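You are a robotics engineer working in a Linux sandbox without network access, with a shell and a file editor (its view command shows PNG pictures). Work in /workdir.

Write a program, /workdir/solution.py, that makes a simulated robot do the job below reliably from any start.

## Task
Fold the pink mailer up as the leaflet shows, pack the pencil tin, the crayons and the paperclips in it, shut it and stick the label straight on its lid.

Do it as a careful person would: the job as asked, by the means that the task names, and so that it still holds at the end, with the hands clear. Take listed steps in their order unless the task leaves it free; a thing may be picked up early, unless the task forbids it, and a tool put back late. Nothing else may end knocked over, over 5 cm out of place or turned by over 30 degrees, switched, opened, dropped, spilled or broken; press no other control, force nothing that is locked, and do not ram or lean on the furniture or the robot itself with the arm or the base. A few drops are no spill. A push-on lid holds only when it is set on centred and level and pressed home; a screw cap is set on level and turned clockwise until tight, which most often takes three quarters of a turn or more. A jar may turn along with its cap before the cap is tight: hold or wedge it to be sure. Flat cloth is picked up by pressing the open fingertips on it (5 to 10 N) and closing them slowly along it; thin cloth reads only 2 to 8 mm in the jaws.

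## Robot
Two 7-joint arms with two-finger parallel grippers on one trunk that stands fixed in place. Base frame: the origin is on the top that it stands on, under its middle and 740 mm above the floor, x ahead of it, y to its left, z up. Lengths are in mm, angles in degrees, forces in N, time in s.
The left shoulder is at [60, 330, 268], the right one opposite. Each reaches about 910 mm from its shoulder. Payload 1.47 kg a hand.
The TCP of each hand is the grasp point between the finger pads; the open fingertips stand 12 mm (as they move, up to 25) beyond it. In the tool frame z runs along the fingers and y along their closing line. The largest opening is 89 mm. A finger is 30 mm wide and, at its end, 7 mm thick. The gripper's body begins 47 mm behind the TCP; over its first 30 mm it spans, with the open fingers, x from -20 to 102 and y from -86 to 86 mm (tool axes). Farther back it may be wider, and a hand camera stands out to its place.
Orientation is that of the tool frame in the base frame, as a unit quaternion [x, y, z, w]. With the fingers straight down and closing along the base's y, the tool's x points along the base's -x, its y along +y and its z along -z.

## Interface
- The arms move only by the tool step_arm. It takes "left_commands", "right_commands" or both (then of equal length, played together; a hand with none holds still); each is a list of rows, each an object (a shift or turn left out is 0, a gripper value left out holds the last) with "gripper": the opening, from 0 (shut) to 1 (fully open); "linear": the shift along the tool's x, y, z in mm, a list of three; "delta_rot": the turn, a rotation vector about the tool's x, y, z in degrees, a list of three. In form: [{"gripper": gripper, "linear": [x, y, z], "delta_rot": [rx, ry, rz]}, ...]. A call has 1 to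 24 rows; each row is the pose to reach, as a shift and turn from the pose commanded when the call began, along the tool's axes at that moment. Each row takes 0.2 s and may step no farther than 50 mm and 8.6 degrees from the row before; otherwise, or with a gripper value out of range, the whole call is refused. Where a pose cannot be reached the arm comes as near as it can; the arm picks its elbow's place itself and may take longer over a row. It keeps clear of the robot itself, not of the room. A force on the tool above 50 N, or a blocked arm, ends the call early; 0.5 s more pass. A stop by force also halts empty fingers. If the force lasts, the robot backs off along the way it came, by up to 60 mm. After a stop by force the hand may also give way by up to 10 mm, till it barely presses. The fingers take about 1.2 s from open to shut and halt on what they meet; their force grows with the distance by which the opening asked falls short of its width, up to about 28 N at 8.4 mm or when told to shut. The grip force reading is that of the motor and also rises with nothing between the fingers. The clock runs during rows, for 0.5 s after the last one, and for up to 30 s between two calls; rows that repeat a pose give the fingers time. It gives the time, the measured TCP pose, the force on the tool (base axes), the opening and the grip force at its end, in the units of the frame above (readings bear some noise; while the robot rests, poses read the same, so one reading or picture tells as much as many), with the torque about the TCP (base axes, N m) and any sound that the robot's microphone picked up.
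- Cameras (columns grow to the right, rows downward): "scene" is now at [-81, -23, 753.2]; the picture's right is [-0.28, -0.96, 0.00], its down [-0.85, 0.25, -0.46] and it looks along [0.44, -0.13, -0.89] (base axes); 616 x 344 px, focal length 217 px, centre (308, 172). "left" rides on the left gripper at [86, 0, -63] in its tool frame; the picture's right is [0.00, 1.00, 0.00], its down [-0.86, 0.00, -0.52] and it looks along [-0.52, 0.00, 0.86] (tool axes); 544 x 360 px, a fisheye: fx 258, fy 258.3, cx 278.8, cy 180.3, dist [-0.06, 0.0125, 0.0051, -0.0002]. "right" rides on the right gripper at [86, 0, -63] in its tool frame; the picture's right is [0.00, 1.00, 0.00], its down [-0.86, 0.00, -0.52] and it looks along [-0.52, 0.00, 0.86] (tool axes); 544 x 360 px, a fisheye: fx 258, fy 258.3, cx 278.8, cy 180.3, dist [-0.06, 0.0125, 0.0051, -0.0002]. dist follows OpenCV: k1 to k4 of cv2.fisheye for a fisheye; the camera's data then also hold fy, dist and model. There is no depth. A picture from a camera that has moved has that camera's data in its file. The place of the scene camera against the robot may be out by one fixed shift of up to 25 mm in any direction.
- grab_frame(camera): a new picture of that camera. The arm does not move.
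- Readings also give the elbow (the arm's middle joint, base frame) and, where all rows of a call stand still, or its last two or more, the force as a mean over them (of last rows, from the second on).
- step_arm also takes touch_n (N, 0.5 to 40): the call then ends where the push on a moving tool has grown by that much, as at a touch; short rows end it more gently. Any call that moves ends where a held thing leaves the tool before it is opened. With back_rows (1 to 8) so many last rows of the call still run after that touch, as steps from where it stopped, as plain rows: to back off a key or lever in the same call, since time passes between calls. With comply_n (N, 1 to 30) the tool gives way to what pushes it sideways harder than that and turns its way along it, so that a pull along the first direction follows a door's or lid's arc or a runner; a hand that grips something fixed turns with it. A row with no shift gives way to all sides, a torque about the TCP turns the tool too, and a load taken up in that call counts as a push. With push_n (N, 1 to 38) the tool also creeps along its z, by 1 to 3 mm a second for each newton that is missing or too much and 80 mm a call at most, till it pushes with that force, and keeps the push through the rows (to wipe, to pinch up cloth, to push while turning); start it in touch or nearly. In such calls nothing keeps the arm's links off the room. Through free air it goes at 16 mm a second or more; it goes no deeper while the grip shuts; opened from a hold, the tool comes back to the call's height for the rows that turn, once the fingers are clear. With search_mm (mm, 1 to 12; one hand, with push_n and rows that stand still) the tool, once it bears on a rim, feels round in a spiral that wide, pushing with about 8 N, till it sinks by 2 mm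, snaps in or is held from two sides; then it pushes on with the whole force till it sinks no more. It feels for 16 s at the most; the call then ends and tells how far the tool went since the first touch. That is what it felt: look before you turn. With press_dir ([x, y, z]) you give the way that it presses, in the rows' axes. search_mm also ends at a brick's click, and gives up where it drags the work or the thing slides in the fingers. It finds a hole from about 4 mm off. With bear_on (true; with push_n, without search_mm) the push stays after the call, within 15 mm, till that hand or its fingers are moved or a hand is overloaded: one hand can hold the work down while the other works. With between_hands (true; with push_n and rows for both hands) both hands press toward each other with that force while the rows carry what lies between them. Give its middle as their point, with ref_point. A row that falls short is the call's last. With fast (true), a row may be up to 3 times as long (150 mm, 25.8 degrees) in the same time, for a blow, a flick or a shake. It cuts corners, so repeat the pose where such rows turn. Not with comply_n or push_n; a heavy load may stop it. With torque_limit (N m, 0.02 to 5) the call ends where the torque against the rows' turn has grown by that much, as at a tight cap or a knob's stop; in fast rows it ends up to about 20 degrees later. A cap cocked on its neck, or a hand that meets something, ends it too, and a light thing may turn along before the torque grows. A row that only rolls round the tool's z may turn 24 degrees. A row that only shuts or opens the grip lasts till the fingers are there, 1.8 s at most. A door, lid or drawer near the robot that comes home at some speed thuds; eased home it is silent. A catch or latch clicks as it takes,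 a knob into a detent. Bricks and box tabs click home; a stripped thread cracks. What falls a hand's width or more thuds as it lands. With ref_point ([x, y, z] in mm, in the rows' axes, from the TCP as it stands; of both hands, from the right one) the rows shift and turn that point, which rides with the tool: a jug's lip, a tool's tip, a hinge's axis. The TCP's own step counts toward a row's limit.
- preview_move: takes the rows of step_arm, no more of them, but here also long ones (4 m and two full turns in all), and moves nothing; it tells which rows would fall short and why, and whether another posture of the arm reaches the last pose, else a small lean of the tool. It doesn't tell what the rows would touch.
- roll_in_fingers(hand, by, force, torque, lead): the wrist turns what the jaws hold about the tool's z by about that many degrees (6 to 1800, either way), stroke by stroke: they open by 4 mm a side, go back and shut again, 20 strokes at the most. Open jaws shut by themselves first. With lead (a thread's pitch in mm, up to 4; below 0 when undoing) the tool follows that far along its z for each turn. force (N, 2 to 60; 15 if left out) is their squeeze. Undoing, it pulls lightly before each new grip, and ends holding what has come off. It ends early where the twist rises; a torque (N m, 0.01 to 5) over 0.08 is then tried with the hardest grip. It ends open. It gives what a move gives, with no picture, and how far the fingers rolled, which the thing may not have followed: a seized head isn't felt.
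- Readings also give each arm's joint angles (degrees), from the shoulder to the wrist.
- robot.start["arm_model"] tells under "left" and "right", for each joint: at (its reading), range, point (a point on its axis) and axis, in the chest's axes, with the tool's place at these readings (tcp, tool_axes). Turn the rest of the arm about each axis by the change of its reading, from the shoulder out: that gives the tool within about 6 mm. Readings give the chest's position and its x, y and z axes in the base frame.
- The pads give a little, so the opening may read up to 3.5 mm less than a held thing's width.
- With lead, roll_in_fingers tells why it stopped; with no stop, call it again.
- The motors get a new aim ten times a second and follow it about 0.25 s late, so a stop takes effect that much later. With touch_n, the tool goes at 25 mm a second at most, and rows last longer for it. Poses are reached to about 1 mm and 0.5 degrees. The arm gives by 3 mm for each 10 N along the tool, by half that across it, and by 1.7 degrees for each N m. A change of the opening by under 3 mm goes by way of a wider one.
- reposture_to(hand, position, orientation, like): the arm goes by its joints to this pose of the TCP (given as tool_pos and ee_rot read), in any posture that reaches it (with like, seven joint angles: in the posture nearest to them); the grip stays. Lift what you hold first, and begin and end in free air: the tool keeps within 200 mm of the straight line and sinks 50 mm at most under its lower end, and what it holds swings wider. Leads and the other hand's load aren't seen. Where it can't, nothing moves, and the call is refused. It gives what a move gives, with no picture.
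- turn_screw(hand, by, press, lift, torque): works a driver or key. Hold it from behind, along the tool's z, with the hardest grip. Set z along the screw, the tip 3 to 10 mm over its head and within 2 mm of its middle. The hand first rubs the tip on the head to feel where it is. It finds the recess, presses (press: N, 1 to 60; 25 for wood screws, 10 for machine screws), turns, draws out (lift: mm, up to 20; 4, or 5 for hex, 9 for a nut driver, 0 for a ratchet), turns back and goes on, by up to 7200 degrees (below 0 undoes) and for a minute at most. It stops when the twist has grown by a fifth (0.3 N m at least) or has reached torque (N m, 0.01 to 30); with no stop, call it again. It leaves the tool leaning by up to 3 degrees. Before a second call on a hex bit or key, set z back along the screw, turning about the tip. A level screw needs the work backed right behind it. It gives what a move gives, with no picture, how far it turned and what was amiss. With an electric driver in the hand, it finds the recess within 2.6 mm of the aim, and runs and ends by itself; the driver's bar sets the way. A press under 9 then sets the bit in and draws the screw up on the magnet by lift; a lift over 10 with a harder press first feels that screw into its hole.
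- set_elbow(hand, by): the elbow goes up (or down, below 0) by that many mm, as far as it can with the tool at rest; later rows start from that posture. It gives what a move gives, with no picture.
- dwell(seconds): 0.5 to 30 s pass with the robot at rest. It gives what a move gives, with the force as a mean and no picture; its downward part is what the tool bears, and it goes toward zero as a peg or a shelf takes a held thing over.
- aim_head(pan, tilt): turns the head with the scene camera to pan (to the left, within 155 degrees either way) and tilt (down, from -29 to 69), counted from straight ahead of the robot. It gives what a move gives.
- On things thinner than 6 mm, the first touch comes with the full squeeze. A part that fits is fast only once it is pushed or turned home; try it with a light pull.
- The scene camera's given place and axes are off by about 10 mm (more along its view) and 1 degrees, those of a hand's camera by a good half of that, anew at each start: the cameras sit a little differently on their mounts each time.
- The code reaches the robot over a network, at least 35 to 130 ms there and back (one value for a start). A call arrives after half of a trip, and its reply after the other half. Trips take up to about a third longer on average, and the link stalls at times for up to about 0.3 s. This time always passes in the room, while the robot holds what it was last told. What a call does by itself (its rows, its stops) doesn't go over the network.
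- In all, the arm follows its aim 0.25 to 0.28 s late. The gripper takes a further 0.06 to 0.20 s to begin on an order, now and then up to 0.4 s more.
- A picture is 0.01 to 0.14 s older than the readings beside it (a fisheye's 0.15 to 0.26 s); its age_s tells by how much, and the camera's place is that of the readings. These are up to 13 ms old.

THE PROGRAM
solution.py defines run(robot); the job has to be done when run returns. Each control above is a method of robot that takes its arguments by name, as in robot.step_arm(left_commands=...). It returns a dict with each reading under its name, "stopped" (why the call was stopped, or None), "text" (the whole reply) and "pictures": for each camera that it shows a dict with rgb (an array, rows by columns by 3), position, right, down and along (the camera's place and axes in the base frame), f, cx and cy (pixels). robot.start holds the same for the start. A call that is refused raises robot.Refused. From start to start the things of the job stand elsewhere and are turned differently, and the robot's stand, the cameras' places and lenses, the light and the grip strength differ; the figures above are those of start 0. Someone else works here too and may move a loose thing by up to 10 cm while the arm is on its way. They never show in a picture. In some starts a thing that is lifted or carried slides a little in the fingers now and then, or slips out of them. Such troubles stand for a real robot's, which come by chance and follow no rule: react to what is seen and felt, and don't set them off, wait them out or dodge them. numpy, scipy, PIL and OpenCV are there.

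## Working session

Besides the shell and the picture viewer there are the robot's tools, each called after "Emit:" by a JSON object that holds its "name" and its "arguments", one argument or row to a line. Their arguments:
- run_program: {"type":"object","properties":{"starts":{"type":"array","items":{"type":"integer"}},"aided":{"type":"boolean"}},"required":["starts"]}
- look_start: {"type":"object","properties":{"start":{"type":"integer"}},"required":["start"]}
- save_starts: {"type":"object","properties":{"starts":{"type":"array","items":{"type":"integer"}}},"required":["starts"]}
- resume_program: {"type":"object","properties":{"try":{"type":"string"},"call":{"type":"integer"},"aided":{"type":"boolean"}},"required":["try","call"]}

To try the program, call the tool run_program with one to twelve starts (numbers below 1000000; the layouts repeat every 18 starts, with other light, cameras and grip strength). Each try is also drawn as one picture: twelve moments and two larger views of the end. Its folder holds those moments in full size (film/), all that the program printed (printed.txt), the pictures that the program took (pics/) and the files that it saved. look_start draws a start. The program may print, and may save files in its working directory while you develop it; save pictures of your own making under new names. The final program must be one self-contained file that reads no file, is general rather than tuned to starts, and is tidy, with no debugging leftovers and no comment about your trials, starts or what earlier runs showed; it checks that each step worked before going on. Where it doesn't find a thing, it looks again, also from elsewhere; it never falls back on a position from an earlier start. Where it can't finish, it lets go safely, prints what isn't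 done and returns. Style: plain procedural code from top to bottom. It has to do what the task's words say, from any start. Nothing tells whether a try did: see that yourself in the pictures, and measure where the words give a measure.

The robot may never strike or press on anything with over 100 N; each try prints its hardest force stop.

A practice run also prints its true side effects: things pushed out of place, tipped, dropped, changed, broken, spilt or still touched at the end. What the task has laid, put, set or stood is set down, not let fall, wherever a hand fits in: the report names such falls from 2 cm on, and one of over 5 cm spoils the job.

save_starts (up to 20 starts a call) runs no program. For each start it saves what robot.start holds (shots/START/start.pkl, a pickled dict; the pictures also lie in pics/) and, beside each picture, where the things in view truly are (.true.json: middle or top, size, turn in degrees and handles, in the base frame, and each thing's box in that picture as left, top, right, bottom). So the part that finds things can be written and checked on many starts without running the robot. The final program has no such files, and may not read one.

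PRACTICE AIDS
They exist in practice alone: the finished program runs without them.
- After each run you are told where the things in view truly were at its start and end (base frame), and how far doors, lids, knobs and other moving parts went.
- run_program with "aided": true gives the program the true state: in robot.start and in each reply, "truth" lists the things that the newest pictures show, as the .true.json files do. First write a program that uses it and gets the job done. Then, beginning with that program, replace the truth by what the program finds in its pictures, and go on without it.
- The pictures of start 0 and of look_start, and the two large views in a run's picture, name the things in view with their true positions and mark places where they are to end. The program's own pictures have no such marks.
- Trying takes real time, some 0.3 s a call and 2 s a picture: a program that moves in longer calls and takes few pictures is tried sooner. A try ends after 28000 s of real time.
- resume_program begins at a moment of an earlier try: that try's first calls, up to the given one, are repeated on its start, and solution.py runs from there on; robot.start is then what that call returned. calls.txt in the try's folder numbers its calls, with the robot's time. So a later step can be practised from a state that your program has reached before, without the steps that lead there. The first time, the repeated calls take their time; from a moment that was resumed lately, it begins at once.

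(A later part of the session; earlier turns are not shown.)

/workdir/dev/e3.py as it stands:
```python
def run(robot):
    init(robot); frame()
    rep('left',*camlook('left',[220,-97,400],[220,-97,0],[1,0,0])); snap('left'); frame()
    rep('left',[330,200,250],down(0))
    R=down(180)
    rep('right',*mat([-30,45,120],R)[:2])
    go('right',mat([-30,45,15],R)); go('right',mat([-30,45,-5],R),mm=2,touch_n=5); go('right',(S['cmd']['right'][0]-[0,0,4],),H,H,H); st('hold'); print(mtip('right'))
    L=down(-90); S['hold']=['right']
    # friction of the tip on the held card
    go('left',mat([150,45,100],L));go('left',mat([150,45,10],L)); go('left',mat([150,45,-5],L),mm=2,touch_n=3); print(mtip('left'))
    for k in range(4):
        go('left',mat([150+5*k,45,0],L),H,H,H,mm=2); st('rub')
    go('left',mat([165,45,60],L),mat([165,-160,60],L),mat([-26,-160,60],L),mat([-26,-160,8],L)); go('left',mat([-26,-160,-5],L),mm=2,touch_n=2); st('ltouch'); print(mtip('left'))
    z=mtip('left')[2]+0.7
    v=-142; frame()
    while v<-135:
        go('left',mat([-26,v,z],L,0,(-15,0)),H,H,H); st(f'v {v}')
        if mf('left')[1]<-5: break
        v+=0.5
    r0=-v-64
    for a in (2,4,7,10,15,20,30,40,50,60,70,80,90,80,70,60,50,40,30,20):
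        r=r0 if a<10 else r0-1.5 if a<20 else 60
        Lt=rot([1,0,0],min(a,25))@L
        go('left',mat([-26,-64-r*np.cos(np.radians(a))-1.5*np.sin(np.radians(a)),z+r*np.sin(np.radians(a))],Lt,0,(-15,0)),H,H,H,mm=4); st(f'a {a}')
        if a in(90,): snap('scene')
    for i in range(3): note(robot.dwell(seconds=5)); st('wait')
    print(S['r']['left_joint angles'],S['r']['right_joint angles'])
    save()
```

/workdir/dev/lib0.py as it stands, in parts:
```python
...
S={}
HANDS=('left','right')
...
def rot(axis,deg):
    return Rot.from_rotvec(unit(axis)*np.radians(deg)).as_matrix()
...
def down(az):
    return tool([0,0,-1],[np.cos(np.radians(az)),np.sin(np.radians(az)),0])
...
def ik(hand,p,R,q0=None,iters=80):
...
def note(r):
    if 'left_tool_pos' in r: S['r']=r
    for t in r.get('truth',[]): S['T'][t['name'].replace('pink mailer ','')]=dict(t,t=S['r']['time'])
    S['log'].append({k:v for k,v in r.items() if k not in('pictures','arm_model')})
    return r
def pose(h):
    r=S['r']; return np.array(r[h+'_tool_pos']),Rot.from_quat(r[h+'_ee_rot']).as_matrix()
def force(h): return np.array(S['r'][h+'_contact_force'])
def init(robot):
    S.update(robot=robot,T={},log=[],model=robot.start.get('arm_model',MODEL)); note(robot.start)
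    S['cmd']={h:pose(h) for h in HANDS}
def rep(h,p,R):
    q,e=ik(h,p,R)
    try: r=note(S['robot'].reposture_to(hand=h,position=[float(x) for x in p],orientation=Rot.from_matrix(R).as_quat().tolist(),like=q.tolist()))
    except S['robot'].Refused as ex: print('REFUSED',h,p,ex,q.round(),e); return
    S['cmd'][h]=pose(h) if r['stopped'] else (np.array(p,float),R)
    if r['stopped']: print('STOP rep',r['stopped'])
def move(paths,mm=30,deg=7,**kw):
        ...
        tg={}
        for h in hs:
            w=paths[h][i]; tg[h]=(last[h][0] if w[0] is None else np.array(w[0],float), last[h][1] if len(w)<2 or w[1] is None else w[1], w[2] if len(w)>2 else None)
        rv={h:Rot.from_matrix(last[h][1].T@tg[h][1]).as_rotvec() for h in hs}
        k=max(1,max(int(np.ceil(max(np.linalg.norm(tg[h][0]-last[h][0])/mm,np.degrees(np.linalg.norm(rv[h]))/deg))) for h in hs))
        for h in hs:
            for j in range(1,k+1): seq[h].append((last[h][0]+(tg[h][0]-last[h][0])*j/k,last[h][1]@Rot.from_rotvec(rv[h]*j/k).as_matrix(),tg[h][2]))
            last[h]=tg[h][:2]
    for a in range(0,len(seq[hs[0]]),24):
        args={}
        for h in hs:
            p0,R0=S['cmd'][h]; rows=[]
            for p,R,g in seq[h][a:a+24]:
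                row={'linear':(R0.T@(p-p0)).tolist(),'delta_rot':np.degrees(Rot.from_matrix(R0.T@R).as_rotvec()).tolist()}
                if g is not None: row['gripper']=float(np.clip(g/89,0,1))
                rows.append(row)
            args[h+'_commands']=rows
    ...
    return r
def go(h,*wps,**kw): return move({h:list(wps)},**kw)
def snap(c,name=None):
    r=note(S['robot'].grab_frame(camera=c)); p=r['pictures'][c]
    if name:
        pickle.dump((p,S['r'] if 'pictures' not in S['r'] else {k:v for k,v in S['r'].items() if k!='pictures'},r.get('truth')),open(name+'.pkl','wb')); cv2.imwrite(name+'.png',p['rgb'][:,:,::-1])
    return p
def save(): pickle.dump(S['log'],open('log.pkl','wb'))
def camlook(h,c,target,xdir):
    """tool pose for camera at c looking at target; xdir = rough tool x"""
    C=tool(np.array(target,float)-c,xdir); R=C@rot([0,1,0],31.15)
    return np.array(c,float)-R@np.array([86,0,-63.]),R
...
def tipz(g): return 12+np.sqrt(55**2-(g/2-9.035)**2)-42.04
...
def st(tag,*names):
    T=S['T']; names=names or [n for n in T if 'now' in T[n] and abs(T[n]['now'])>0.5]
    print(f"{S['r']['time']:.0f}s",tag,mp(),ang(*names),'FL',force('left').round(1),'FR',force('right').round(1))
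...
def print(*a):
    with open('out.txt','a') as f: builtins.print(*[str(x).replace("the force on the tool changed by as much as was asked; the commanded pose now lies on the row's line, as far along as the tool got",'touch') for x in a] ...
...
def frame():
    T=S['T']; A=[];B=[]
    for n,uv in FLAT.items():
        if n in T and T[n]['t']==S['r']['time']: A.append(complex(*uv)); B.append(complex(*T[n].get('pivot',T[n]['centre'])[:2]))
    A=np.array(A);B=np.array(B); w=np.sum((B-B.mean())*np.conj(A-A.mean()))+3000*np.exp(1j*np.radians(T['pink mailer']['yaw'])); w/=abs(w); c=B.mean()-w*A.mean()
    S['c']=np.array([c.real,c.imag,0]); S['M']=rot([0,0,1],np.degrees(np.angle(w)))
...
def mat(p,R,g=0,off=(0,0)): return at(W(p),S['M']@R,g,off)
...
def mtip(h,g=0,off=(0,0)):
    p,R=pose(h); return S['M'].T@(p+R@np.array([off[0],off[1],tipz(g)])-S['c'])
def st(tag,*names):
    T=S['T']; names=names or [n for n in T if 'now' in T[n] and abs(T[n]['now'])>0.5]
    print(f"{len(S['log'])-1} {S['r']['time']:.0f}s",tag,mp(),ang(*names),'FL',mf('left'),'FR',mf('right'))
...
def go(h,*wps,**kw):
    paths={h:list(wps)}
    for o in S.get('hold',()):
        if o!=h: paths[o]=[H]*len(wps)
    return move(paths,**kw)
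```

```bash
/workdir/o
```

```text
13:38
runs/008_start0
  STOP stopped in row 9 (right hand): touch
7 16s hold [275.0, -97.0, 2.0] yaw 91.0 tilt 0  FL [ 0.41 -0.11  0.08] FR [-1.67  2.81 11.17]
[-29.5509948   44.47321086   3.08722569]
  STOP stopped in row 6 (left hand): touch
[149.94851499  44.88108531   3.28722568]
11 23s rub [275.0, -97.0, 2.0] yaw 91.0 tilt 0  FL [3.3  2.03 9.32] FR [-0.29  0.86  0.96]
12 25s rub [275.0, -96.0, 2.0] yaw 91.0 tilt 0  FL [-3.36  0.53  6.47] FR [0.19 0.33 0.76]
13 26s rub [275.0, -96.0, 2.0] yaw 91.0 tilt 0  FL [-2.87  0.66  5.55] FR [ 0.6  -0.11  0.78]
14 28s rub [275.0, -96.0, 2.0] yaw 91.0 tilt 0  FL [-3.01 -0.1   5.81] FR [0.48 0.03 1.04]
  STOP stopped in row 7 (left hand): touch
16 34s ltouch [275.0, -96.0, 2.0] yaw 91.0 tilt 0  FL [ 0.19 -0.3   1.  ] FR [-0.71 -0.38  0.1 ]
[ -26.3543255  -160.64941957    0.28722568]
17 36s v -142 [275.0, -96.0, 2.0] yaw 91.0 tilt 0  FL [0.08 0.25 0.15] FR [-0.2  -0.21  0.31]
18 37s v -141.5 [275.0, -96.0, 2.0] yaw 91.0 tilt 0  FL [ 0.1  -0.15  0.06] FR [0.   0.18 0.39]
19 38s v -141.0 [275.0, -96.0, 2.0] yaw 91.0 tilt 0  FL [-0.12 -0.03  0.15] FR [0.03 0.31 0.06]
20 40s v -140.5 [275.0, -96.0, 2.0] yaw 91.0 tilt 0  FL [0.24 0.11 0.17] FR [ 0.1  -0.05  0.16]
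21 41s v -140.0 [275.0, -96.0, 2.0] yaw 91.0 tilt 0  FL [-0.16  0.04 -0.02] FR [ 0.01 -0.    0.49]
22 42s v -139.5 [275.0, -96.0, 2.0] yaw 91.0 tilt 0  FL [ 0.15 -0.03  0.18] FR [-0.18  0.34  0.3 ]
23 44s v -139.0 [275.0, -96.0, 2.0] yaw 91.0 tilt 0  FL [0.11 0.06 0.09] FR [-0.33 -0.52  0.15]
24 45s v -138.5 [274.0, -96.0, 2.0] yaw 91.0 tilt 0  FL [-0.03 -0.54  0.24] FR [ 0.01 -0.06  0.19]
25 46s v -138.0 [274.0, -96.0, 2.0] yaw 91.0 tilt 0  FL [-0.1  -0.83  0.41] FR [-0.27  0.24  0.15]
26 48s v -137.5 [273.0, -96.0, 2.0] yaw 91.0 tilt 0  FL [-0.15 -0.06 -0.13] FR [-0.06  0.21  0.21]
27 49s v -137.0 [273.0, -96.0, 2.0] yaw 91.0 tilt 0  FL [-0.09  0.28  0.21] FR [ 0.16 -0.26 -0.03]
28 51s v -136.5 [272.0, -96.0, 2.0] yaw 91.0 tilt 0  FL [-0.01 -0.44  0.22] FR [0.05 0.09 0.36]
29 52s v -136.0 [272.0, -96.0, 2.0] yaw 91.0 tilt 0  FL [ 0.22 -0.09  0.15] FR [ 0.16 -0.19  0.12]
30 53s v -135.5 [271.0, -96.0, 2.0] yaw 91.0 tilt 0  FL [-0.23 -0.32  0.15] FR [-0.2  -0.04  0.14]
31 55s a 2 [270.0, -96.0, 2.0] yaw 91.0 tilt 0  FL [-0.04 -0.3  -0.05] FR [0.25 0.08 0.32]
32 56s a 4 [270.0, -96.0, 2.0] yaw 91.0 tilt 0  FL [ 0.18 -0.01  0.31] FR [ 0.12 -0.36  0.27]
33 57s a 7 [270.0, -96.0, 2.0] yaw 91.0 tilt 0  FL [0.21 0.14 0.06] FR [ 0.01 -0.37  0.3 ]
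34 59s a 10 [270.0, -96.0, 2.0] yaw 91.0 tilt 0  FL [ 0.    0.14 -0.06] FR [0.17 0.19 0.12]
35 60s a 15 [270.0, -96.0, 2.0] yaw 91.0 tilt 0  FL [ 0.22 -0.19 -0.27] FR [0.05 0.03 0.23]
36 62s a 20 [270.0, -96.0, 2.0] yaw 91.0 tilt 0  FL [ 0.04 -0.09 -0.29] FR [ 0.11 -0.14  0.33]
37 64s a 30 [270.0, -96.0, 2.0] yaw 91.0 tilt 0  FL [ 0.3  -0.06 -0.08] FR [ 0.15 -0.25  0.13]
38 65s a 40 [270.0, -96.0, 2.0] yaw 91.0 tilt 0  FL [-0.2  -0.41 -0.08] FR [-0.04  0.21  0.28]
39 67s a 50 [270.0, -96.0, 2.0] yaw 91.0 tilt 0  FL [ 0.23 -0.06  0.23] FR [-0.08  0.14  0.33]
40 69s a 60 [270.0, -96.0, 2.0] yaw 91.0 tilt 0  FL [-0.15  0.07  0.01] FR [0.26 0.05 0.01]
41 71s a 70 [270.0, -96.0, 2.0] yaw 91.0 tilt 0  FL [-0.07 -0.3  -0.16] FR [0.06 0.33 0.28]
42 72s a 80 [270.0, -96.0, 2.0] yaw 91.0 tilt 0  FL [ 0.03 -0.06  0.12] FR [-0.08  0.08  0.02]
43 74s a 90 [270.0, -96.0, 2.0] yaw 91.0 tilt 0  FL [-0.12  0.    0.04] FR [-0.08 -0.06  0.07]
45 76s a 80 [270.0, -96.0, 2.0] yaw 91.0 tilt 0  FL [-0.01  0.02 -0.04] FR [-0.26  0.1   0.11]
46 78s a 70 [270.0, -96.0, 2.0] yaw 91.0 tilt 0  FL [0.01 0.19 0.03] FR [0.18 0.19 0.35]
47 80s a 60 [270.0, -96.0, 2.0] yaw 91.0 tilt 0  FL [-0.01  0.02  0.02] FR [-0.01  0.12  0.28]
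48 81s a 50 [270.0, -96.0, 2.0] yaw 91.0 tilt 0  FL [ 0.1  -0.17 -0.18] FR [-0.06  0.25  0.29]
49 83s a 40 [270.0, -96.0, 2.0] yaw 91.0 tilt 0  FL [-0.12  0.1  -0.36] FR [0.06 0.31 0.37]
50 85s a 30 [270.0, -96.0, 2.0] yaw 91.0 tilt 0  FL [0.01 0.03 0.  ] FR [-0.01 -0.11  0.31]
51 86s a 20 [270.0, -96.0, 2.0] yaw 91.0 tilt 0  FL [-0.05 -0.11 -0.07] FR [-0.18  0.26  0.2 ]
52 92s wait [270.0, -96.0, 2.0] yaw 91.0 tilt 0  FL [-0.04  0.18 -0.08] FR [0.07 0.1  0.15]
53 97s wait [270.0, -96.0, 2.0] yaw 91.0 tilt 0  FL [-0.01 -0.08  0.07] FR [-0.01 -0.07  0.39]
54 103s wait [270.0, -96.0, 2.0] yaw 91.0 tilt 0  FL [ 0.18 -0.01  0.01] FR [0.02 0.01 0.33]
[29.5, 45.5, 21.7, 85.8, -0.1, 64.3, 48.5] [45.3, -11.5, 5.4, 170.2, 2.9, 21.4, 136.4]
```

```bash
cd /workdir; python3 - <<'E'
import pickle
for i,r in enumerate(pickle.load(open('runs/008_start0/log.pkl','rb'))[5:13]):
    if 'time' in r: print(i+5,r['time'],r['right_tool_pos'],r['right_contact_force'])
s=open('/workdir/dev/e3.py').read()
s=s.replace("; S['hold']=['right']","").replace("go('right',(S['cmd']['right'][0]-[0,0,4],),H,H,H)","go('right',H,H,H,H,push_n=15,bear_on=True)")
s=s.replace("v=-142;","v=-140;")
a=s.index("    # friction"); b=s.index("    go('left',mat([165,45,60]")
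s=s[:a]+s[b:]
open('/workdir/dev/e3.py','w').write(s)
E
cat dev/lib0.py dev/e3.py > solution.py
```

```text
5 12.3 [230.5, -128.1, 38.9] [0.8, 0.5, -0.3]
6 14.7 [230.5, -127.5, 27.6] [0.6, -0.1, 1.4]
7 16.0 [230.5, -127.6, 27.3] [-2.7, -1.7, 10.7]
8 18.3 [230.5, -127.5, 27.3] [-2.4, -1.4, 11.1]
9 19.5 [230.6, -127.5, 27.4] [-2.4, -0.6, 11.8]
10 21.2 [230.4, -127.6, 27.5] [-1.3, 0.0, 1.2]
11 22.8 [230.6, -127.5, 27.6] [-0.4, -0.6, 1.5]
12 24.6 [230.7, -127.3, 27.6] [0.2, 0.5, 0.5]
```

Emit:
{"name": "run_program", "arguments": {
  "starts": [0],
  "aided": true
}}

```text
start 0: the program ran to its end; ended at 85 s after 42 calls; force stops 0; side effects: order box is still touched; picture: runs/009_start0/film.png
truly, at the start (base frame, mm): pink mailer middle [274.0, -97.0, 2.0], turned 91.0 degrees; pencil tin middle [30.0, -553.0, 8.0], turned -59.0 degrees; pink mailer inside top [270.0, -97.0, 3.0], turned 91.0 degrees; crayons middle [338.0, -481.0, 9.0], turned -88.0 degrees; paperclips middle [189.0, -430.0, 8.0], turned 61.0 degrees; label middle [266.0, 286.0, 75.0], turned 62.0 degrees; pink mailer front wall middle [376.0, -94.0, 2.0], turned to 0.0 degrees (shut 90.0, open 0.0); pink mailer right front ear middle [371.0, 39.0, 2.0], turned to -0.0 degrees (shut 90.0, open 0.0); pink mailer right outer wall middle [271.0, 49.0, 2.0], turned to -0.0 degrees (shut 90.0, open 0.0); pink mailer left front ear middle [378.0, -228.0, 2.0], turned to -0.0 degrees (shut 90.0, open 0.0); pink mailer right wall top middle [270.0, 90.0, 2.0], turned to 0.0 degrees (shut 90.0, open 0.0); pink mailer right inner wall middle [269.0, 130.0, 2.0], turned to 0.0 degrees (shut 90.0, open 0.0); pink mailer left outer wall middle [278.0, -243.0, 2.0], turned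 to -0.0 degrees (shut 90.0, open 0.0); pink mailer back wall middle [173.0, -100.0, 2.0], turned to -0.0 degrees (shut 90.0, open 0.0); pink mailer right back ear middle [171.0, 34.0, 2.0], turned to 0.0 degrees (shut 90.0, open 0.0); pink mailer left wall top middle [279.0, -284.0, 2.0], turned to 0.0 degrees (shut 90.0, open 0.0)
truly, at the end (base frame, mm): pink mailer middle [274.0, -96.0, 2.0], turned 92.0 degrees; pencil tin middle [30.0, -553.0, 8.0], turned -59.0 degrees; pink mailer inside top [270.0, -96.0, 3.0], turned 92.0 degrees; crayons middle [338.0, -481.0, 9.0], turned -88.0 degrees; paperclips middle [189.0, -430.0, 8.0], turned 61.0 degrees; label middle [266.0, 286.0, 75.0], turned 62.0 degrees; pink mailer front wall middle [375.0, -92.0, 2.0], turned to 0.1 degrees (shut 90.0, open 0.0); pink mailer back wall middle [172.0, -99.0, 2.0], turned to 0.0 degrees (shut 90.0, open 0.0); pink mailer left front ear middle [379.0, -226.0, 2.0], turned to 0.0 degrees (shut 90.0, open 0.0); pink mailer left back ear middle [178.0, -233.0, 2.0], turned to 0.0 degrees (shut 90.0, open 0.0); pink mailer left outer wall middle [279.0, -242.0, 2.0], turned to 0.4 degrees (shut 90.0, open 0.0); pink mailer lid middle [72.0, -103.0, 2.0], turned to -0.0 degrees (shut 90.0, open 0.0); pink mailer left wall top middle [280.0, -282.0, 2.0], turned to -0.0 degrees (shut 90.0, open 0.0); pink mailer right front ear middle [369.0, 42.0, 2.0], turned to -0.0 degrees (shut 90.0, open 0.0); pink mailer right back ear middle [169.0, 35.0, 2.0], turned to 0.0 degrees (shut 90.0, open 0.0); pink mailer right outer wall middle [269.0, 50.0, 2.0], turned to 0.1 degrees (shut 90.0, open 0.0)
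truly, parts that move: pink mailer front wall turns from 90 (shut) to 0 (open) degrees: 0 at the start, 0 to 10.1 on the way, 0.1 at the end; pink mailer right front ear turns from 90 (shut) to 0 (open) degrees: -0 at the start, -0 to -0 on the way, -0 at the end; pink mailer right outer wall turns from 90 (shut) to 0 (open) degrees: -0 at the start, -0 to 0.1 on the way, 0.1 at the end; pink mailer left front ear turns from 90 (shut) to 0 (open) degrees: -0 at the start, -0 to -0 on the way, 0 at the end; pink mailer right wall top turns from 90 (shut) to 0 (open) degrees: 0 at the start, 0 to 0 on the way, 0 at the end; pink mailer right inner wall turns from 90 (shut) to 0 (open) degrees: 0 at the start, 0 to 0 on the way, 0 at the end; pink mailer left outer wall turns from 90 (shut) to 0 (open) degrees: -0 at the start, -0 to 0.4 on the way, 0.4 at the end; pink mailer back wall turns from 90 (shut) to 0 (open) degrees: -0 at the start, -0 to 1.1 on the way, 0 at the end
```

```bash
/workdir/o
```

```text
13:40
runs/009_start0
  STOP stopped in row 9 (right hand): touch
7 16s hold [275.0, -97.0, 2.0] yaw 91.0 tilt 0  FL [ 0.37 -0.1   0.07] FR [-3.4   3.79 15.04]
[-29.45102499  44.47075399   3.08722569]
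  STOP stopped in row 6 (left hand): touch
9 23s ltouch [275.0, -97.0, 2.0] yaw 91.0 tilt 0  FL [-0.2 -0.1  0.7] FR [-1.83  3.05 15.7 ]
[ -26.25910423 -161.00153969    0.2875646 ]
10 25s v -140 [275.0, -97.0, 2.0] yaw 91.0 tilt 0  FL [0.05 0.18 0.06] FR [-2.39  3.78 14.96]
11 26s v -139.5 [275.0, -97.0, 2.0] yaw 91.0 tilt 0  FL [-0.2  -0.06  0.14] FR [-2.63  3.64 15.  ]
12 27s v -139.0 [275.0, -97.0, 2.0] yaw 91.0 tilt 0  FL [-0.44 -1.08  0.23] FR [-2.29  3.92 14.71]
13 29s v -138.5 [275.0, -97.0, 2.0] yaw 91.0 tilt 0  FL [-0.54 -2.65 -0.32] FR [-2.53  3.42 14.69]
14 30s v -138.0 [275.0, -97.0, 2.0] yaw 91.0 tilt 0  FL [ 0.42 -3.29 -0.07] FR [-2.08  3.6  14.61]
15 32s v -137.5 [275.0, -97.0, 2.0] yaw 91.0 tilt 0  FL [-0.61 -4.26 -0.16] FR [-2.27  3.56 14.49]
16 33s v -137.0 [275.0, -97.0, 2.0] yaw 91.0 tilt 0  FL [-0.26 -4.17  0.1 ] FR [-2.55  3.41 14.63]
17 34s v -136.5 [275.0, -97.0, 2.0] yaw 91.0 tilt 0  FL [-0.33 -4.41  0.03] FR [-2.26  3.74 14.68]
18 36s v -136.0 [275.0, -97.0, 2.0] yaw 91.0 tilt 0  FL [-0.66 -5.19  0.  ] FR [-1.96  3.88 14.77]
19 37s a 2 [275.0, -97.0, 2.0] yaw 92.0 tilt 0 front wall=2 FL [-1.04 -5.33 -0.1 ] FR [-1.91  3.37 14.3 ]
20 38s a 4 [275.0, -97.0, 2.0] yaw 92.0 tilt 0 front wall=4 FL [-0.87 -5.53 -0.8 ] FR [-1.75  3.72 14.5 ]
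21 40s a 7 [274.0, -97.0, 2.0] yaw 92.0 tilt 0 front wall=6 FL [ 0.25 -4.81 -1.04] FR [-2.34  3.93 14.68]
22 41s a 10 [274.0, -97.0, 2.0] yaw 92.0 tilt 0 front wall=8 FL [-0.72 -6.72 -1.2 ] FR [-2.43  3.98 15.07]
23 42s a 15 [274.0, -96.0, 3.0] yaw 92.0 tilt 1 front wall=10 back wall=1 FL [ 0.3  -6.88 -1.27] FR [-2.63  4.49 15.61]
24 44s a 20 [273.0, -96.0, 2.0] yaw 92.0 tilt 0  FL [0.29 0.09 0.06] FR [-1.31  6.08 15.13]
25 46s a 30 [273.0, -96.0, 2.0] yaw 92.0 tilt 0  FL [-0.03  0.24  0.03] FR [-1.28  6.2  15.34]
26 48s a 40 [273.0, -96.0, 2.0] yaw 92.0 tilt 0  FL [-0.03 -0.13  0.2 ] FR [-0.99  5.81 15.11]
27 49s a 50 [273.0, -96.0, 2.0] yaw 92.0 tilt 0  FL [0.07 0.27 0.01] FR [-1.02  5.66 15.13]
28 51s a 60 [273.0, -96.0, 2.0] yaw 92.0 tilt 0  FL [-0.04 -0.18 -0.26] FR [-1.12  5.59 14.67]
29 53s a 70 [273.0, -96.0, 2.0] yaw 92.0 tilt 0  FL [-0.12 -0.04  0.26] FR [-1.47  5.27 15.04]
30 55s a 80 [273.0, -96.0, 2.0] yaw 92.0 tilt 0  FL [ 0.22 -0.02 -0.09] FR [-1.08  5.4  14.62]
31 56s a 90 [273.0, -96.0, 2.0] yaw 92.0 tilt 0  FL [ 0.    0.05 -0.18] FR [-1.38  5.05 14.83]
33 58s a 80 [273.0, -96.0, 2.0] yaw 92.0 tilt 0  FL [ 0.01 -0.42 -0.01] FR [-1.32  5.04 14.62]
34 60s a 70 [273.0, -96.0, 2.0] yaw 92.0 tilt 0  FL [ 0.16  0.11 -0.17] FR [-1.24  4.79 14.73]
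35 62s a 60 [273.0, -96.0, 2.0] yaw 92.0 tilt 0  FL [ 0.05 -0.08  0.  ] FR [-1.43  4.93 14.52]
36 64s a 50 [273.0, -96.0, 2.0] yaw 92.0 tilt 0  FL [-0.17  0.13  0.22] FR [-1.37  4.41 14.62]
37 65s a 40 [274.0, -96.0, 2.0] yaw 92.0 tilt 0  FL [-0.01 -0.22 -0.11] FR [-1.24  4.34 14.59]
38 67s a 30 [274.0, -96.0, 2.0] yaw 92.0 tilt 0  FL [-0.02 -0.22  0.09] FR [-1.41  4.2  14.76]
39 68s a 20 [274.0, -96.0, 2.0] yaw 92.0 tilt 0  FL [-0.13 -0.08 -0.11] FR [-1.53  4.18 14.37]
40 74s wait [274.0, -96.0, 2.0] yaw 92.0 tilt 0  FL [0.05 0.04 0.17] FR [-1.4   4.22 14.48]
41 80s wait [274.0, -96.0, 2.0] yaw 92.0 tilt 0  FL [-0.07  0.02  0.01] FR [-1.26  3.87 14.13]
42 85s wait [274.0, -96.0, 2.0] yaw 92.0 tilt 0  FL [ 0.08 -0.    0.06] FR [-1.31  3.67 14.21]
[30.8, 45.6, 20.4, 85.0, 0.5, 64.9, 48.2] [45.4, -11.3, 5.4, 170.1, 3.0, 21.2, 136.2]
```

```bash
cd /workdir; cat > dev/e4.py <<'E'
def run(robot):
    init(robot); frame()
    rep('left',*camlook('left',[220,-97,400],[220,-97,0],[1,0,0])); snap('left'); frame()
    rep('left',*camlook('left',[350,200,150],[350,-130,30],[0,0,1]))
    h='right'; u=-50
    R0=down(0)   # tool y = -v : finger at -y is A (towards +v)
    def P(a,g,z,v=-61): return mat([u,v,z],rot([1,0,0],1.5-a)@R0,g,(0,-g/2-7))
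    rep(h,*P(0,89,100)[:2])
    go(h,P(0,78,10,-58),H,H); go(h,P(0,78,-5,-58),mm=2,touch_n=3); st('touch'); print(mtip(h,78,(0,-46)),mtip(h,78,(0,39)),S['r']['right_width'])
    go(h,P(0,78,-1,-58),H,H,H); st('press'); print(S['r']['right_wrist_torque'])
    for g in (74,70,66):
        go(h,P(0,max(g,70),-1,-58-(78-max(g,70))/2)[:2]+(g,),H,H,H); st(f'g {g}'); print(S['r']['right_width'],S['r']['right_grip_force'],S['r']['right_wrist_torque'])
    snap('left')
    for a in (3,6,10,15,20,25,30,35,40,45,50,55):
        go(h,P(a,70,-1+a/40,-62)[:2]+(66,),H,H,H); st(f'a {a}'); print('    ',S['r']['right_width'],S['r']['right_grip_force'],S['r']['right_wrist_torque'])
    snap('left')
    go(h,P(55,85,5,-62),H,H,H,H); st('open')
    for i in range(3): note(robot.dwell(seconds=5)); st('wait')
    snap('left')
    print(S['r']['left_joint angles'],S['r']['right_joint angles'])
    save()
E
cat dev/lib0.py dev/e4.py > solution.py
```

```text
(no output)
```

Emit:
{"name": "run_program", "arguments": {
  "starts": [0],
  "aided": true
}}

```text
start 0: the program ran to its end; ended at 56 s after 29 calls; force stops 1, the hardest at 79 N; side effects: order box right inner is still touched; picture: runs/010_start0/film.png
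truly, at the start (base frame, mm): pink mailer middle [274.0, -97.0, 2.0], turned 91.0 degrees; pencil tin middle [30.0, -553.0, 8.0], turned -59.0 degrees; pink mailer inside top [270.0, -97.0, 3.0], turned 91.0 degrees; crayons middle [338.0, -481.0, 9.0], turned -88.0 degrees; paperclips middle [189.0, -430.0, 8.0], turned 61.0 degrees; label middle [266.0, 286.0, 75.0], turned 62.0 degrees; pink mailer front wall middle [376.0, -94.0, 2.0], turned to 0.0 degrees (shut 90.0, open 0.0); pink mailer right front ear middle [371.0, 39.0, 2.0], turned to -0.0 degrees (shut 90.0, open 0.0); pink mailer right outer wall middle [271.0, 49.0, 2.0], turned to -0.0 degrees (shut 90.0, open 0.0); pink mailer left front ear middle [378.0, -228.0, 2.0], turned to -0.0 degrees (shut 90.0, open 0.0); pink mailer right wall top middle [270.0, 90.0, 2.0], turned to 0.0 degrees (shut 90.0, open 0.0); pink mailer right inner wall middle [269.0, 130.0, 2.0], turned to 0.0 degrees (shut 90.0, open 0.0); pink mailer left outer wall middle [278.0, -243.0, 2.0], turned to -0.0 degrees (shut 90.0, open 0.0); pink mailer back wall middle [173.0, -100.0, 2.0], turned to -0.0 degrees (shut 90.0, open 0.0); pink mailer right back ear middle [171.0, 34.0, 2.0], turned to 0.0 degrees (shut 90.0, open 0.0); pink mailer left wall top middle [279.0, -284.0, 2.0], turned to 0.0 degrees (shut 90.0, open 0.0)
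truly, at the end (base frame, mm): pink mailer middle [278.0, -103.0, 2.0], turned 95.0 degrees; pink mailer inside top [274.0, -103.0, 3.0], turned 95.0 degrees; crayons middle [338.0, -481.0, 9.0], turned -88.0 degrees; paperclips middle [189.0, -430.0, 8.0], turned 61.0 degrees; label middle [266.0, 286.0, 75.0], turned 62.0 degrees; pink mailer right inner wall middle [257.0, 123.0, 2.0], turned to 0.1 degrees (shut 90.0, open 0.0); pink mailer right wall top middle [260.0, 83.0, 2.0], turned to -0.1 degrees (shut 90.0, open 0.0); pink mailer front wall middle [379.0, -93.0, 2.0], turned to 0.0 degrees (shut 90.0, open 0.0); pink mailer right outer wall middle [264.0, 43.0, 2.0], turned to 0.0 degrees (shut 90.0, open 0.0); pink mailer left front ear middle [390.0, -227.0, 2.0], turned to 0.0 degrees (shut 90.0, open 0.0); pink mailer right back ear middle [166.0, 21.0, 2.0], turned to 0.0 degrees (shut 90.0, open 0.0); pink mailer left outer wall middle [291.0, -248.0, 2.0], turned to -0.0 degrees (shut 90.0, open 0.0); pink mailer right front ear middle [365.0, 40.0, 2.0], turned to 0.0 degrees (shut 90.0, open 0.0); pink mailer left wall top middle [295.0, -289.0, 2.0], turned to 0.0 degrees (shut 90.0, open 0.0); pink mailer back wall middle [177.0, -112.0, 2.0], turned to -0.0 degrees (shut 90.0, open 0.0); label feeder middle [237.0, 301.0, 38.0], turned 62.0 degrees
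truly, parts that move: pink mailer front wall turns from 90 (shut) to 0 (open) degrees: 0 at the start, 0 to 0.1 on the way, 0 at the end; pink mailer right front ear turns from 90 (shut) to 0 (open) degrees: -0 at the start, -0 to -0 on the way, 0 at the end; pink mailer right outer wall turns from 90 (shut) to 0 (open) degrees: -0 at the start, -0 to -0 on the way, 0 at the end; pink mailer left front ear turns from 90 (shut) to 0 (open) degrees: -0 at the start, -0 to -0 on the way, 0 at the end; pink mailer right wall top turns from 90 (shut) to 0 (open) degrees: 0 at the start, -0.3 to 0 on the way, -0.1 at the end; pink mailer right inner wall turns from 90 (shut) to 0 (open) degrees: 0 at the start, 0 to 0.2 on the way, 0.1 at the end; pink mailer left outer wall turns from 90 (shut) to 0 (open) degrees: -0 at the start, -0 to -0 on the way, -0 at the end; pink mailer back wall turns from 90 (shut) to 0 (open) degrees: -0 at the start, -0 to -0 on the way, -0 at the end
```

```bash
/workdir/o
```

```text
13:43
runs/010_start0
STOP rep stopped (left hand): the force on the tool passed its limit at 79 N (the readings are from after the stop); the commanded pose is now the measured one
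  STOP stopped in row 5 (right hand): touch
6 16s touch [278.0, -103.0, 2.0] yaw 95.0 tilt 0  FL [-0.29  0.21  1.7 ] FR [-0.59  0.61  2.  ]
[-49.94088515 -59.01136508   5.29549512] [ -49.86515413 -143.9837964     3.13212272] 78.3
7 17s press [278.0, -103.0, 2.0] yaw 95.0 tilt 0  FL [-0.16  0.4   2.51] FR [-1.48 -1.83  6.63]
[-0.06, -0.27, -0.06]
  STOP stopped in row 2 (right hand): the held thing left the tool; the commanded pose is now the measured one
8 18s g 74 [278.0, -103.0, 2.0] yaw 95.0 tilt 0  FL [-0.19  0.6   2.4 ] FR [0.22 0.79 2.2 ]
74.3 0.1 [-0.01, -0.04, -0.01]
SHORT right 6.7 0.7 [25.7, 7.8, 3.9, 148.4, -0.3, 24.6, -61.3]
9 20s g 70 [278.0, -103.0, 2.0] yaw 95.0 tilt 0  FL [-0.08  0.55  2.05] FR [-2.67 -1.73  7.5 ]
71.0 3.3 [-0.1, -0.34, -0.07]
10 21s g 66 [278.0, -103.0, 2.0] yaw 95.0 tilt 0  FL [0.8  0.92 2.04] FR [-2.57 -6.3  11.78]
68.8 6.1 [-0.16, -0.58, -0.06]
12 22s a 3 [278.0, -103.0, 2.0] yaw 95.0 tilt 0  FL [1.15 1.15 2.44] FR [-0.1  -2.53  8.61]
     67.6 3.0 [-0.04, -0.1, 0.03]
  STOP stopped in row 3 (right hand): the held thing left the tool; the commanded pose is now the measured one
13 24s a 6 [278.0, -103.0, 2.0] yaw 95.0 tilt 0  FL [0.55 1.72 2.85] FR [1.13 1.25 6.66]
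     67.2 0.2 [-0.04, 0.05, 0.01]
14 25s a 10 [278.0, -103.0, 2.0] yaw 95.0 tilt 0  FL [-0.04  0.44  2.2 ] FR [1.2  1.18 4.77]
     67.2 1.6 [-0.02, 0.18, -0.04]
15 26s a 15 [278.0, -103.0, 2.0] yaw 95.0 tilt 0  FL [-0.07  0.75  1.95] FR [0.66 0.35 3.25]
     66.8 0.9 [-0.02, 0.14, -0.04]
16 28s a 20 [278.0, -103.0, 2.0] yaw 95.0 tilt 0  FL [0.05 0.52 2.25] FR [0.04 0.8  3.24]
     67.3 0.6 [0.02, 0.14, -0.02]
17 29s a 25 [278.0, -103.0, 2.0] yaw 95.0 tilt 0  FL [-0.09  0.6   2.15] FR [-0.88  0.36  2.32]
     66.7 0.7 [-0.01, 0.06, -0.01]
18 30s a 30 [278.0, -103.0, 2.0] yaw 95.0 tilt 0  FL [0.   0.86 2.09] FR [-1.17  0.1   2.01]
     66.7 0.1 [-0.05, 0.0, 0.04]
19 32s a 35 [278.0, -103.0, 2.0] yaw 95.0 tilt 0  FL [-0.12  0.67  2.28] FR [ 0.1  -0.5   1.68]
     66.2 0.0 [0.04, 0.04, -0.04]
20 33s a 40 [278.0, -103.0, 2.0] yaw 95.0 tilt 0  FL [-0.29  0.13  2.06] FR [-0.47 -0.98  1.45]
     66.2 0.1 [0.03, -0.02, 0.0]
21 34s a 45 [278.0, -103.0, 2.0] yaw 95.0 tilt 0  FL [-0.08  0.53  2.31] FR [-0.74 -0.07  2.32]
     66.2 0.0 [-0.02, 0.07, -0.03]
22 36s a 50 [278.0, -103.0, 2.0] yaw 95.0 tilt 0  FL [-0.18  0.38  2.37] FR [-0.14 -0.26  2.19]
     66.2 0.1 [-0.01, 0.09, 0.01]
23 37s a 55 [278.0, -103.0, 2.0] yaw 95.0 tilt 0  FL [-0.3   0.55  2.36] FR [-1.   -0.54  2.07]
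     66.2 0.2 [-0.06, 0.01, 0.03]
25 39s open [278.0, -103.0, 2.0] yaw 95.0 tilt 0  FL [0.13 0.63 2.29] FR [ 0.03 -0.08  0.2 ]
26 44s wait [278.0, -103.0, 2.0] yaw 95.0 tilt 0  FL [-0.07  0.54  2.22] FR [ 0.05  0.03 -0.04]
27 50s wait [278.0, -103.0, 2.0] yaw 95.0 tilt 0  FL [-0.04  0.4   2.35] FR [ 0.03  0.01 -0.07]
28 55s wait [278.0, -103.0, 2.0] yaw 95.0 tilt 0  FL [-0.16  0.41  2.2 ] FR [0.01 0.01 0.06]
[4.2, 22.8, 22.5, 134.3, 26.1, 72.9, -64.5] [46.3, -2.9, 1.8, 165.9, -121.1, 43.0, 71.8]
```

```bash
cd /workdir; python3 - <<'E'
s=open('dev/lib0.py').read()
a=s.index("    for a in range(0,len(seq[hs[0]]),24):"); b=s.index("def go(h,*wps,**kw): return")
s=s[:a]+'''    a=0
    while a<len(seq[hs[0]]):
        args={}
        for h in hs:
            p0,R0=S['cmd'][h]; rows=[]
            for p,R,g in seq[h][a:a+24]:
                guard(p,R,S['r'][h+'_width'] if g is None else g)
                row={'linear':(R0.T@(p-p0)).tolist(),'delta_rot':np.degrees(Rot.from_matrix(R0.T@R).as_rotvec()).tolist()}
                if g is not None: row['gripper']=float(np.clip(g/89,0,1))
                rows.append(row)
            args[h+'_commands']=rows
        r=note(S['robot'].step_arm(**args,**kw))
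        ex={k:v for k,v in r.items() if not k.startswith(('left_','right_','chest','head','left joints','right joints','stopped')) and k not in('text','time','truth','pictures','stops so far')}
        if ex: print('  EXTRA',ex)
        if r['stopped']:
            for h in HANDS: S['cmd'][h]=pose(h)
            if 'held thing' in r['stopped']:
                print('  (left tool)'); a+=int(r['stopped'].split('row ')[1].split()[0])-1; continue
            if 'as was asked' not in r['stopped']: print('  STOP',r['stopped'])
            break
        for h in hs:
            p,R,_=seq[h][a:a+24][-1]; pm,Rm=pose(h); er=np.linalg.norm(pm-p); ea=np.degrees(Rot.from_matrix(R.T@Rm).magnitude())
            F=np.array(r.get(h+'_mean force',force(h)))
            if 'push_n' in kw: S['cmd'][h]=(pm-Rm@((Rm.T@F)*[.15,.15,.3]),R)
            elif any(k.startswith(h+' hand out') for k in r): S['cmd'][h]=(pm,Rm); print('SHORT',h,round(er,1),round(ea,1),r[h+'_joint angles'])
            elif np.linalg.norm(F)<1.2 and (er>1.2 or ea>0.6): S['cmd'][h]=(pm,Rm); print('  resync',h,round(er,1),round(ea,1))
            else: S['cmd'][h]=(p,R)
        a+=24
    return r
def guard(p,R,g):
    pts=[(x,s*(g/2+7),tipz(g)) for x in(-15,15) for s in(-1,1)]+[(0,s*(54+g*.36),-36-g*.36) for s in(-1,1)]+[(102,0,-65),(-62,0,-80)]
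    z=(np.array(pts)@R.T+p)[:,2].min()
    if z<-9: raise RuntimeError(f'floor {z} {p}')
'''+s[b:]
s=s.replace("    q,e=ik(h,p,R)\n","    q,e=ik(h,p,R); guard(np.array(p)-[0,0,15],R,S['r'][h+'_width'])\n")
open('dev/lib0.py','w').write(s)
s=open('dev/e4.py').read()
s=s.replace("camlook('left',[350,200,150],[350,-130,30],[0,0,1])","camlook('left',[400,80,190],[380,-130,60],[0,0,1])")
open('dev/e4.py','w').write(s)
E
cat dev/lib0.py dev/e4.py > solution.py
```

```text
(no output)
```

Emit:
{"name": "run_program", "arguments": {
  "starts": [0],
  "aided": true
}}

```text
start 0: the program ran to its end; ended at 59 s after 30 calls; force stops 0; side effects: order box is still touched; picture: runs/011_start0/film.png
truly, at the start (base frame, mm): pink mailer middle [274.0, -97.0, 2.0], turned 91.0 degrees; pencil tin middle [30.0, -553.0, 8.0], turned -59.0 degrees; pink mailer inside top [270.0, -97.0, 3.0], turned 91.0 degrees; crayons middle [338.0, -481.0, 9.0], turned -88.0 degrees; paperclips middle [189.0, -430.0, 8.0], turned 61.0 degrees; label middle [266.0, 286.0, 75.0], turned 62.0 degrees; pink mailer front wall middle [376.0, -94.0, 2.0], turned to 0.0 degrees (shut 90.0, open 0.0); pink mailer right front ear middle [371.0, 39.0, 2.0], turned to -0.0 degrees (shut 90.0, open 0.0); pink mailer right outer wall middle [271.0, 49.0, 2.0], turned to -0.0 degrees (shut 90.0, open 0.0); pink mailer left front ear middle [378.0, -228.0, 2.0], turned to -0.0 degrees (shut 90.0, open 0.0); pink mailer right wall top middle [270.0, 90.0, 2.0], turned to 0.0 degrees (shut 90.0, open 0.0); pink mailer right inner wall middle [269.0, 130.0, 2.0], turned to 0.0 degrees (shut 90.0, open 0.0); pink mailer left outer wall middle [278.0, -243.0, 2.0], turned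 to -0.0 degrees (shut 90.0, open 0.0); pink mailer back wall middle [173.0, -100.0, 2.0], turned to -0.0 degrees (shut 90.0, open 0.0); pink mailer right back ear middle [171.0, 34.0, 2.0], turned to 0.0 degrees (shut 90.0, open 0.0); pink mailer left wall top middle [279.0, -284.0, 2.0], turned to 0.0 degrees (shut 90.0, open 0.0)
truly, at the end (base frame, mm): pink mailer middle [278.0, -96.0, 2.0], turned 92.0 degrees; pink mailer inside top [274.0, -96.0, 3.0], turned 92.0 degrees; crayons middle [338.0, -481.0, 9.0], turned -88.0 degrees; paperclips middle [189.0, -430.0, 8.0], turned 61.0 degrees; label middle [266.0, 286.0, 75.0], turned 62.0 degrees; pink mailer front wall middle [379.0, -93.0, 2.0], turned to 0.0 degrees (shut 90.0, open 0.0); pink mailer left front ear middle [382.0, -227.0, 2.0], turned to 0.0 degrees (shut 90.0, open 0.0); pink mailer right front ear middle [374.0, 41.0, 2.0], turned to 0.0 degrees (shut 90.0, open 0.0); pink mailer left outer wall middle [282.0, -242.0, 2.0], turned to 0.0 degrees (shut 90.0, open 0.0); pink mailer right outer wall middle [273.0, 50.0, 2.0], turned to -0.0 degrees (shut 90.0, open 0.0); pink mailer left wall top middle [283.0, -283.0, 2.0], turned to -0.0 degrees (shut 90.0, open 0.0); pink mailer right wall top middle [272.0, 91.0, 2.0], turned to 0.0 degrees (shut 90.0, open 0.0); pink mailer back wall middle [176.0, -99.0, 2.0], turned to -0.0 degrees (shut 90.0, open 0.0); pink mailer right inner wall middle [271.0, 131.0, 2.0], turned to 0.0 degrees (shut 90.0, open 0.0); pink mailer left inner wall middle [285.0, -323.0, 2.0], turned to -0.0 degrees (shut 90.0, open 0.0); pink mailer left back ear middle [182.0, -233.0, 2.0], turned to 0.0 degrees (shut 90.0, open 0.0)
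truly, parts that move: pink mailer front wall turns from 90 (shut) to 0 (open) degrees: 0 at the start, 0 to 3 on the way, 0 at the end; pink mailer right front ear turns from 90 (shut) to 0 (open) degrees: -0 at the start, -0 to -0 on the way, 0 at the end; pink mailer right outer wall turns from 90 (shut) to 0 (open) degrees: -0 at the start, -0 to -0 on the way, -0 at the end; pink mailer left front ear turns from 90 (shut) to 0 (open) degrees: -0 at the start, -0 to -0 on the way, 0 at the end; pink mailer right wall top turns from 90 (shut) to 0 (open) degrees: 0 at the start, 0 to 0 on the way, 0 at the end; pink mailer right inner wall turns from 90 (shut) to 0 (open) degrees: 0 at the start, 0 to 0 on the way, 0 at the end; pink mailer left outer wall turns from 90 (shut) to 0 (open) degrees: -0 at the start, -0 to -0 on the way, 0 at the end; pink mailer back wall turns from 90 (shut) to 0 (open) degrees: -0 at the start, -0 to -0 on the way, -0 at the end
```

```bash
/workdir/o
```

```text
13:44
runs/011_start0
6 18s touch [274.0, -97.0, 2.0] yaw 91.0 tilt 0  FL [ 1.08 -0.93 -0.2 ] FR [ 0.39 -0.41  1.7 ]
[-50.00154383 -58.28833936   3.26029718] [ -49.92416221 -143.25766647    0.97831074] 78.0
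7 20s press [274.0, -97.0, 2.0] yaw 91.0 tilt 0  FL [ 0.05 -0.13 -0.07] FR [-2.09  0.62  7.67]
[-0.05, 0.25, 0.06]
8 21s g 74 [275.0, -97.0, 2.0] yaw 92.0 tilt 0  FL [ 0.15 -0.    0.06] FR [-1.49  2.27  8.1 ]
75.6 3.2 [0.0, 0.23, 0.05]
9 22s g 70 [276.0, -97.0, 2.0] yaw 92.0 tilt 0  FL [ 0.04 -0.11 -0.15] FR [-0.61  0.61  6.61]
71.8 7.9 [0.0, 0.26, 0.0]
10 24s g 66 [275.0, -97.0, 2.0] yaw 92.0 tilt 0  FL [-0.06  0.09 -0.22] FR [-0.49 -0.79  7.59]
68.4 6.8 [-0.06, 0.27, 0.04]
12 25s a 3 [275.0, -97.0, 2.0] yaw 92.0 tilt 0 front wall=3 FL [0.12 0.33 0.12] FR [-1.9  -1.02  9.08]
     68.4 6.8 [-0.05, 0.36, 0.01]
  (left tool)
14 27s a 6 [275.0, -97.0, 2.0] yaw 92.0 tilt 0  FL [ 0.29 -0.31 -0.5 ] FR [-1.41  3.64 10.2 ]
     67.8 4.3 [-0.08, 0.38, 0.05]
15 29s a 10 [276.0, -97.0, 2.0] yaw 92.0 tilt 0  FL [ 0.1  -0.03  0.04] FR [0.35 3.41 7.94]
     67.2 3.2 [0.02, 0.29, -0.02]
16 30s a 15 [278.0, -97.0, 2.0] yaw 92.0 tilt 0  FL [0.03 0.21 0.05] FR [-0.21  1.91  4.66]
     66.9 0.8 [-0.02, 0.14, -0.02]
17 31s a 20 [278.0, -97.0, 2.0] yaw 92.0 tilt 0  FL [ 0.13 -0.27 -0.3 ] FR [-0.21  1.28  3.04]
     66.9 1.1 [-0.02, 0.16, 0.01]
18 33s a 25 [278.0, -97.0, 2.0] yaw 92.0 tilt 0  FL [0.18 0.09 0.15] FR [-0.37  0.69  2.49]
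     66.6 0.2 [0.03, 0.09, -0.01]
19 34s a 30 [278.0, -96.0, 2.0] yaw 92.0 tilt 0  FL [ 0.15 -0.04  0.16] FR [-0.04 -0.57  1.56]
     66.0 0.1 [0.0, -0.01, 0.0]
20 35s a 35 [277.0, -96.0, 2.0] yaw 92.0 tilt 0  FL [ 0.06 -0.04  0.02] FR [-0.9   0.13  1.8 ]
     66.0 0.0 [-0.03, 0.04, 0.04]
21 37s a 40 [277.0, -96.0, 2.0] yaw 92.0 tilt 0  FL [-0.05 -0.18 -0.1 ] FR [ 0.48 -0.39  1.69]
     66.0 0.1 [0.01, 0.01, -0.05]
22 38s a 45 [278.0, -96.0, 2.0] yaw 92.0 tilt 0  FL [-0.16  0.12 -0.17] FR [-1.01 -0.34  2.39]
     66.0 0.0 [-0.07, 0.04, 0.02]
23 40s a 50 [278.0, -96.0, 2.0] yaw 92.0 tilt 0  FL [-0.27 -0.01  0.24] FR [-0.23 -0.94  2.22]
     66.0 0.1 [0.0, 0.02, 0.0]
24 41s a 55 [278.0, -96.0, 2.0] yaw 92.0 tilt 0  FL [ 0.09 -0.02  0.33] FR [ 0.07 -0.87  1.97]
     66.0 0.0 [0.04, 0.02, -0.02]
26 42s open [278.0, -96.0, 2.0] yaw 92.0 tilt 0  FL [0.43 0.16 0.19] FR [ 0.09 -0.03  0.45]
27 48s wait [278.0, -96.0, 2.0] yaw 92.0 tilt 0  FL [ 0.07 -0.1   0.14] FR [ 0.02 -0.37  0.82]
28 54s wait [278.0, -96.0, 2.0] yaw 92.0 tilt 0  FL [0.01 0.1  0.09] FR [ 0.04 -0.49  1.05]
29 59s wait [278.0, -96.0, 2.0] yaw 92.0 tilt 0  FL [ 0.1  -0.    0.05] FR [-0.01 -0.4   0.92]
[11.4, 30.2, -0.5, 136.6, 95.3, 88.7, -166.6] [51.6, -2.5, -3.5, 165.9, -121.4, 43.4, 72.1]
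```

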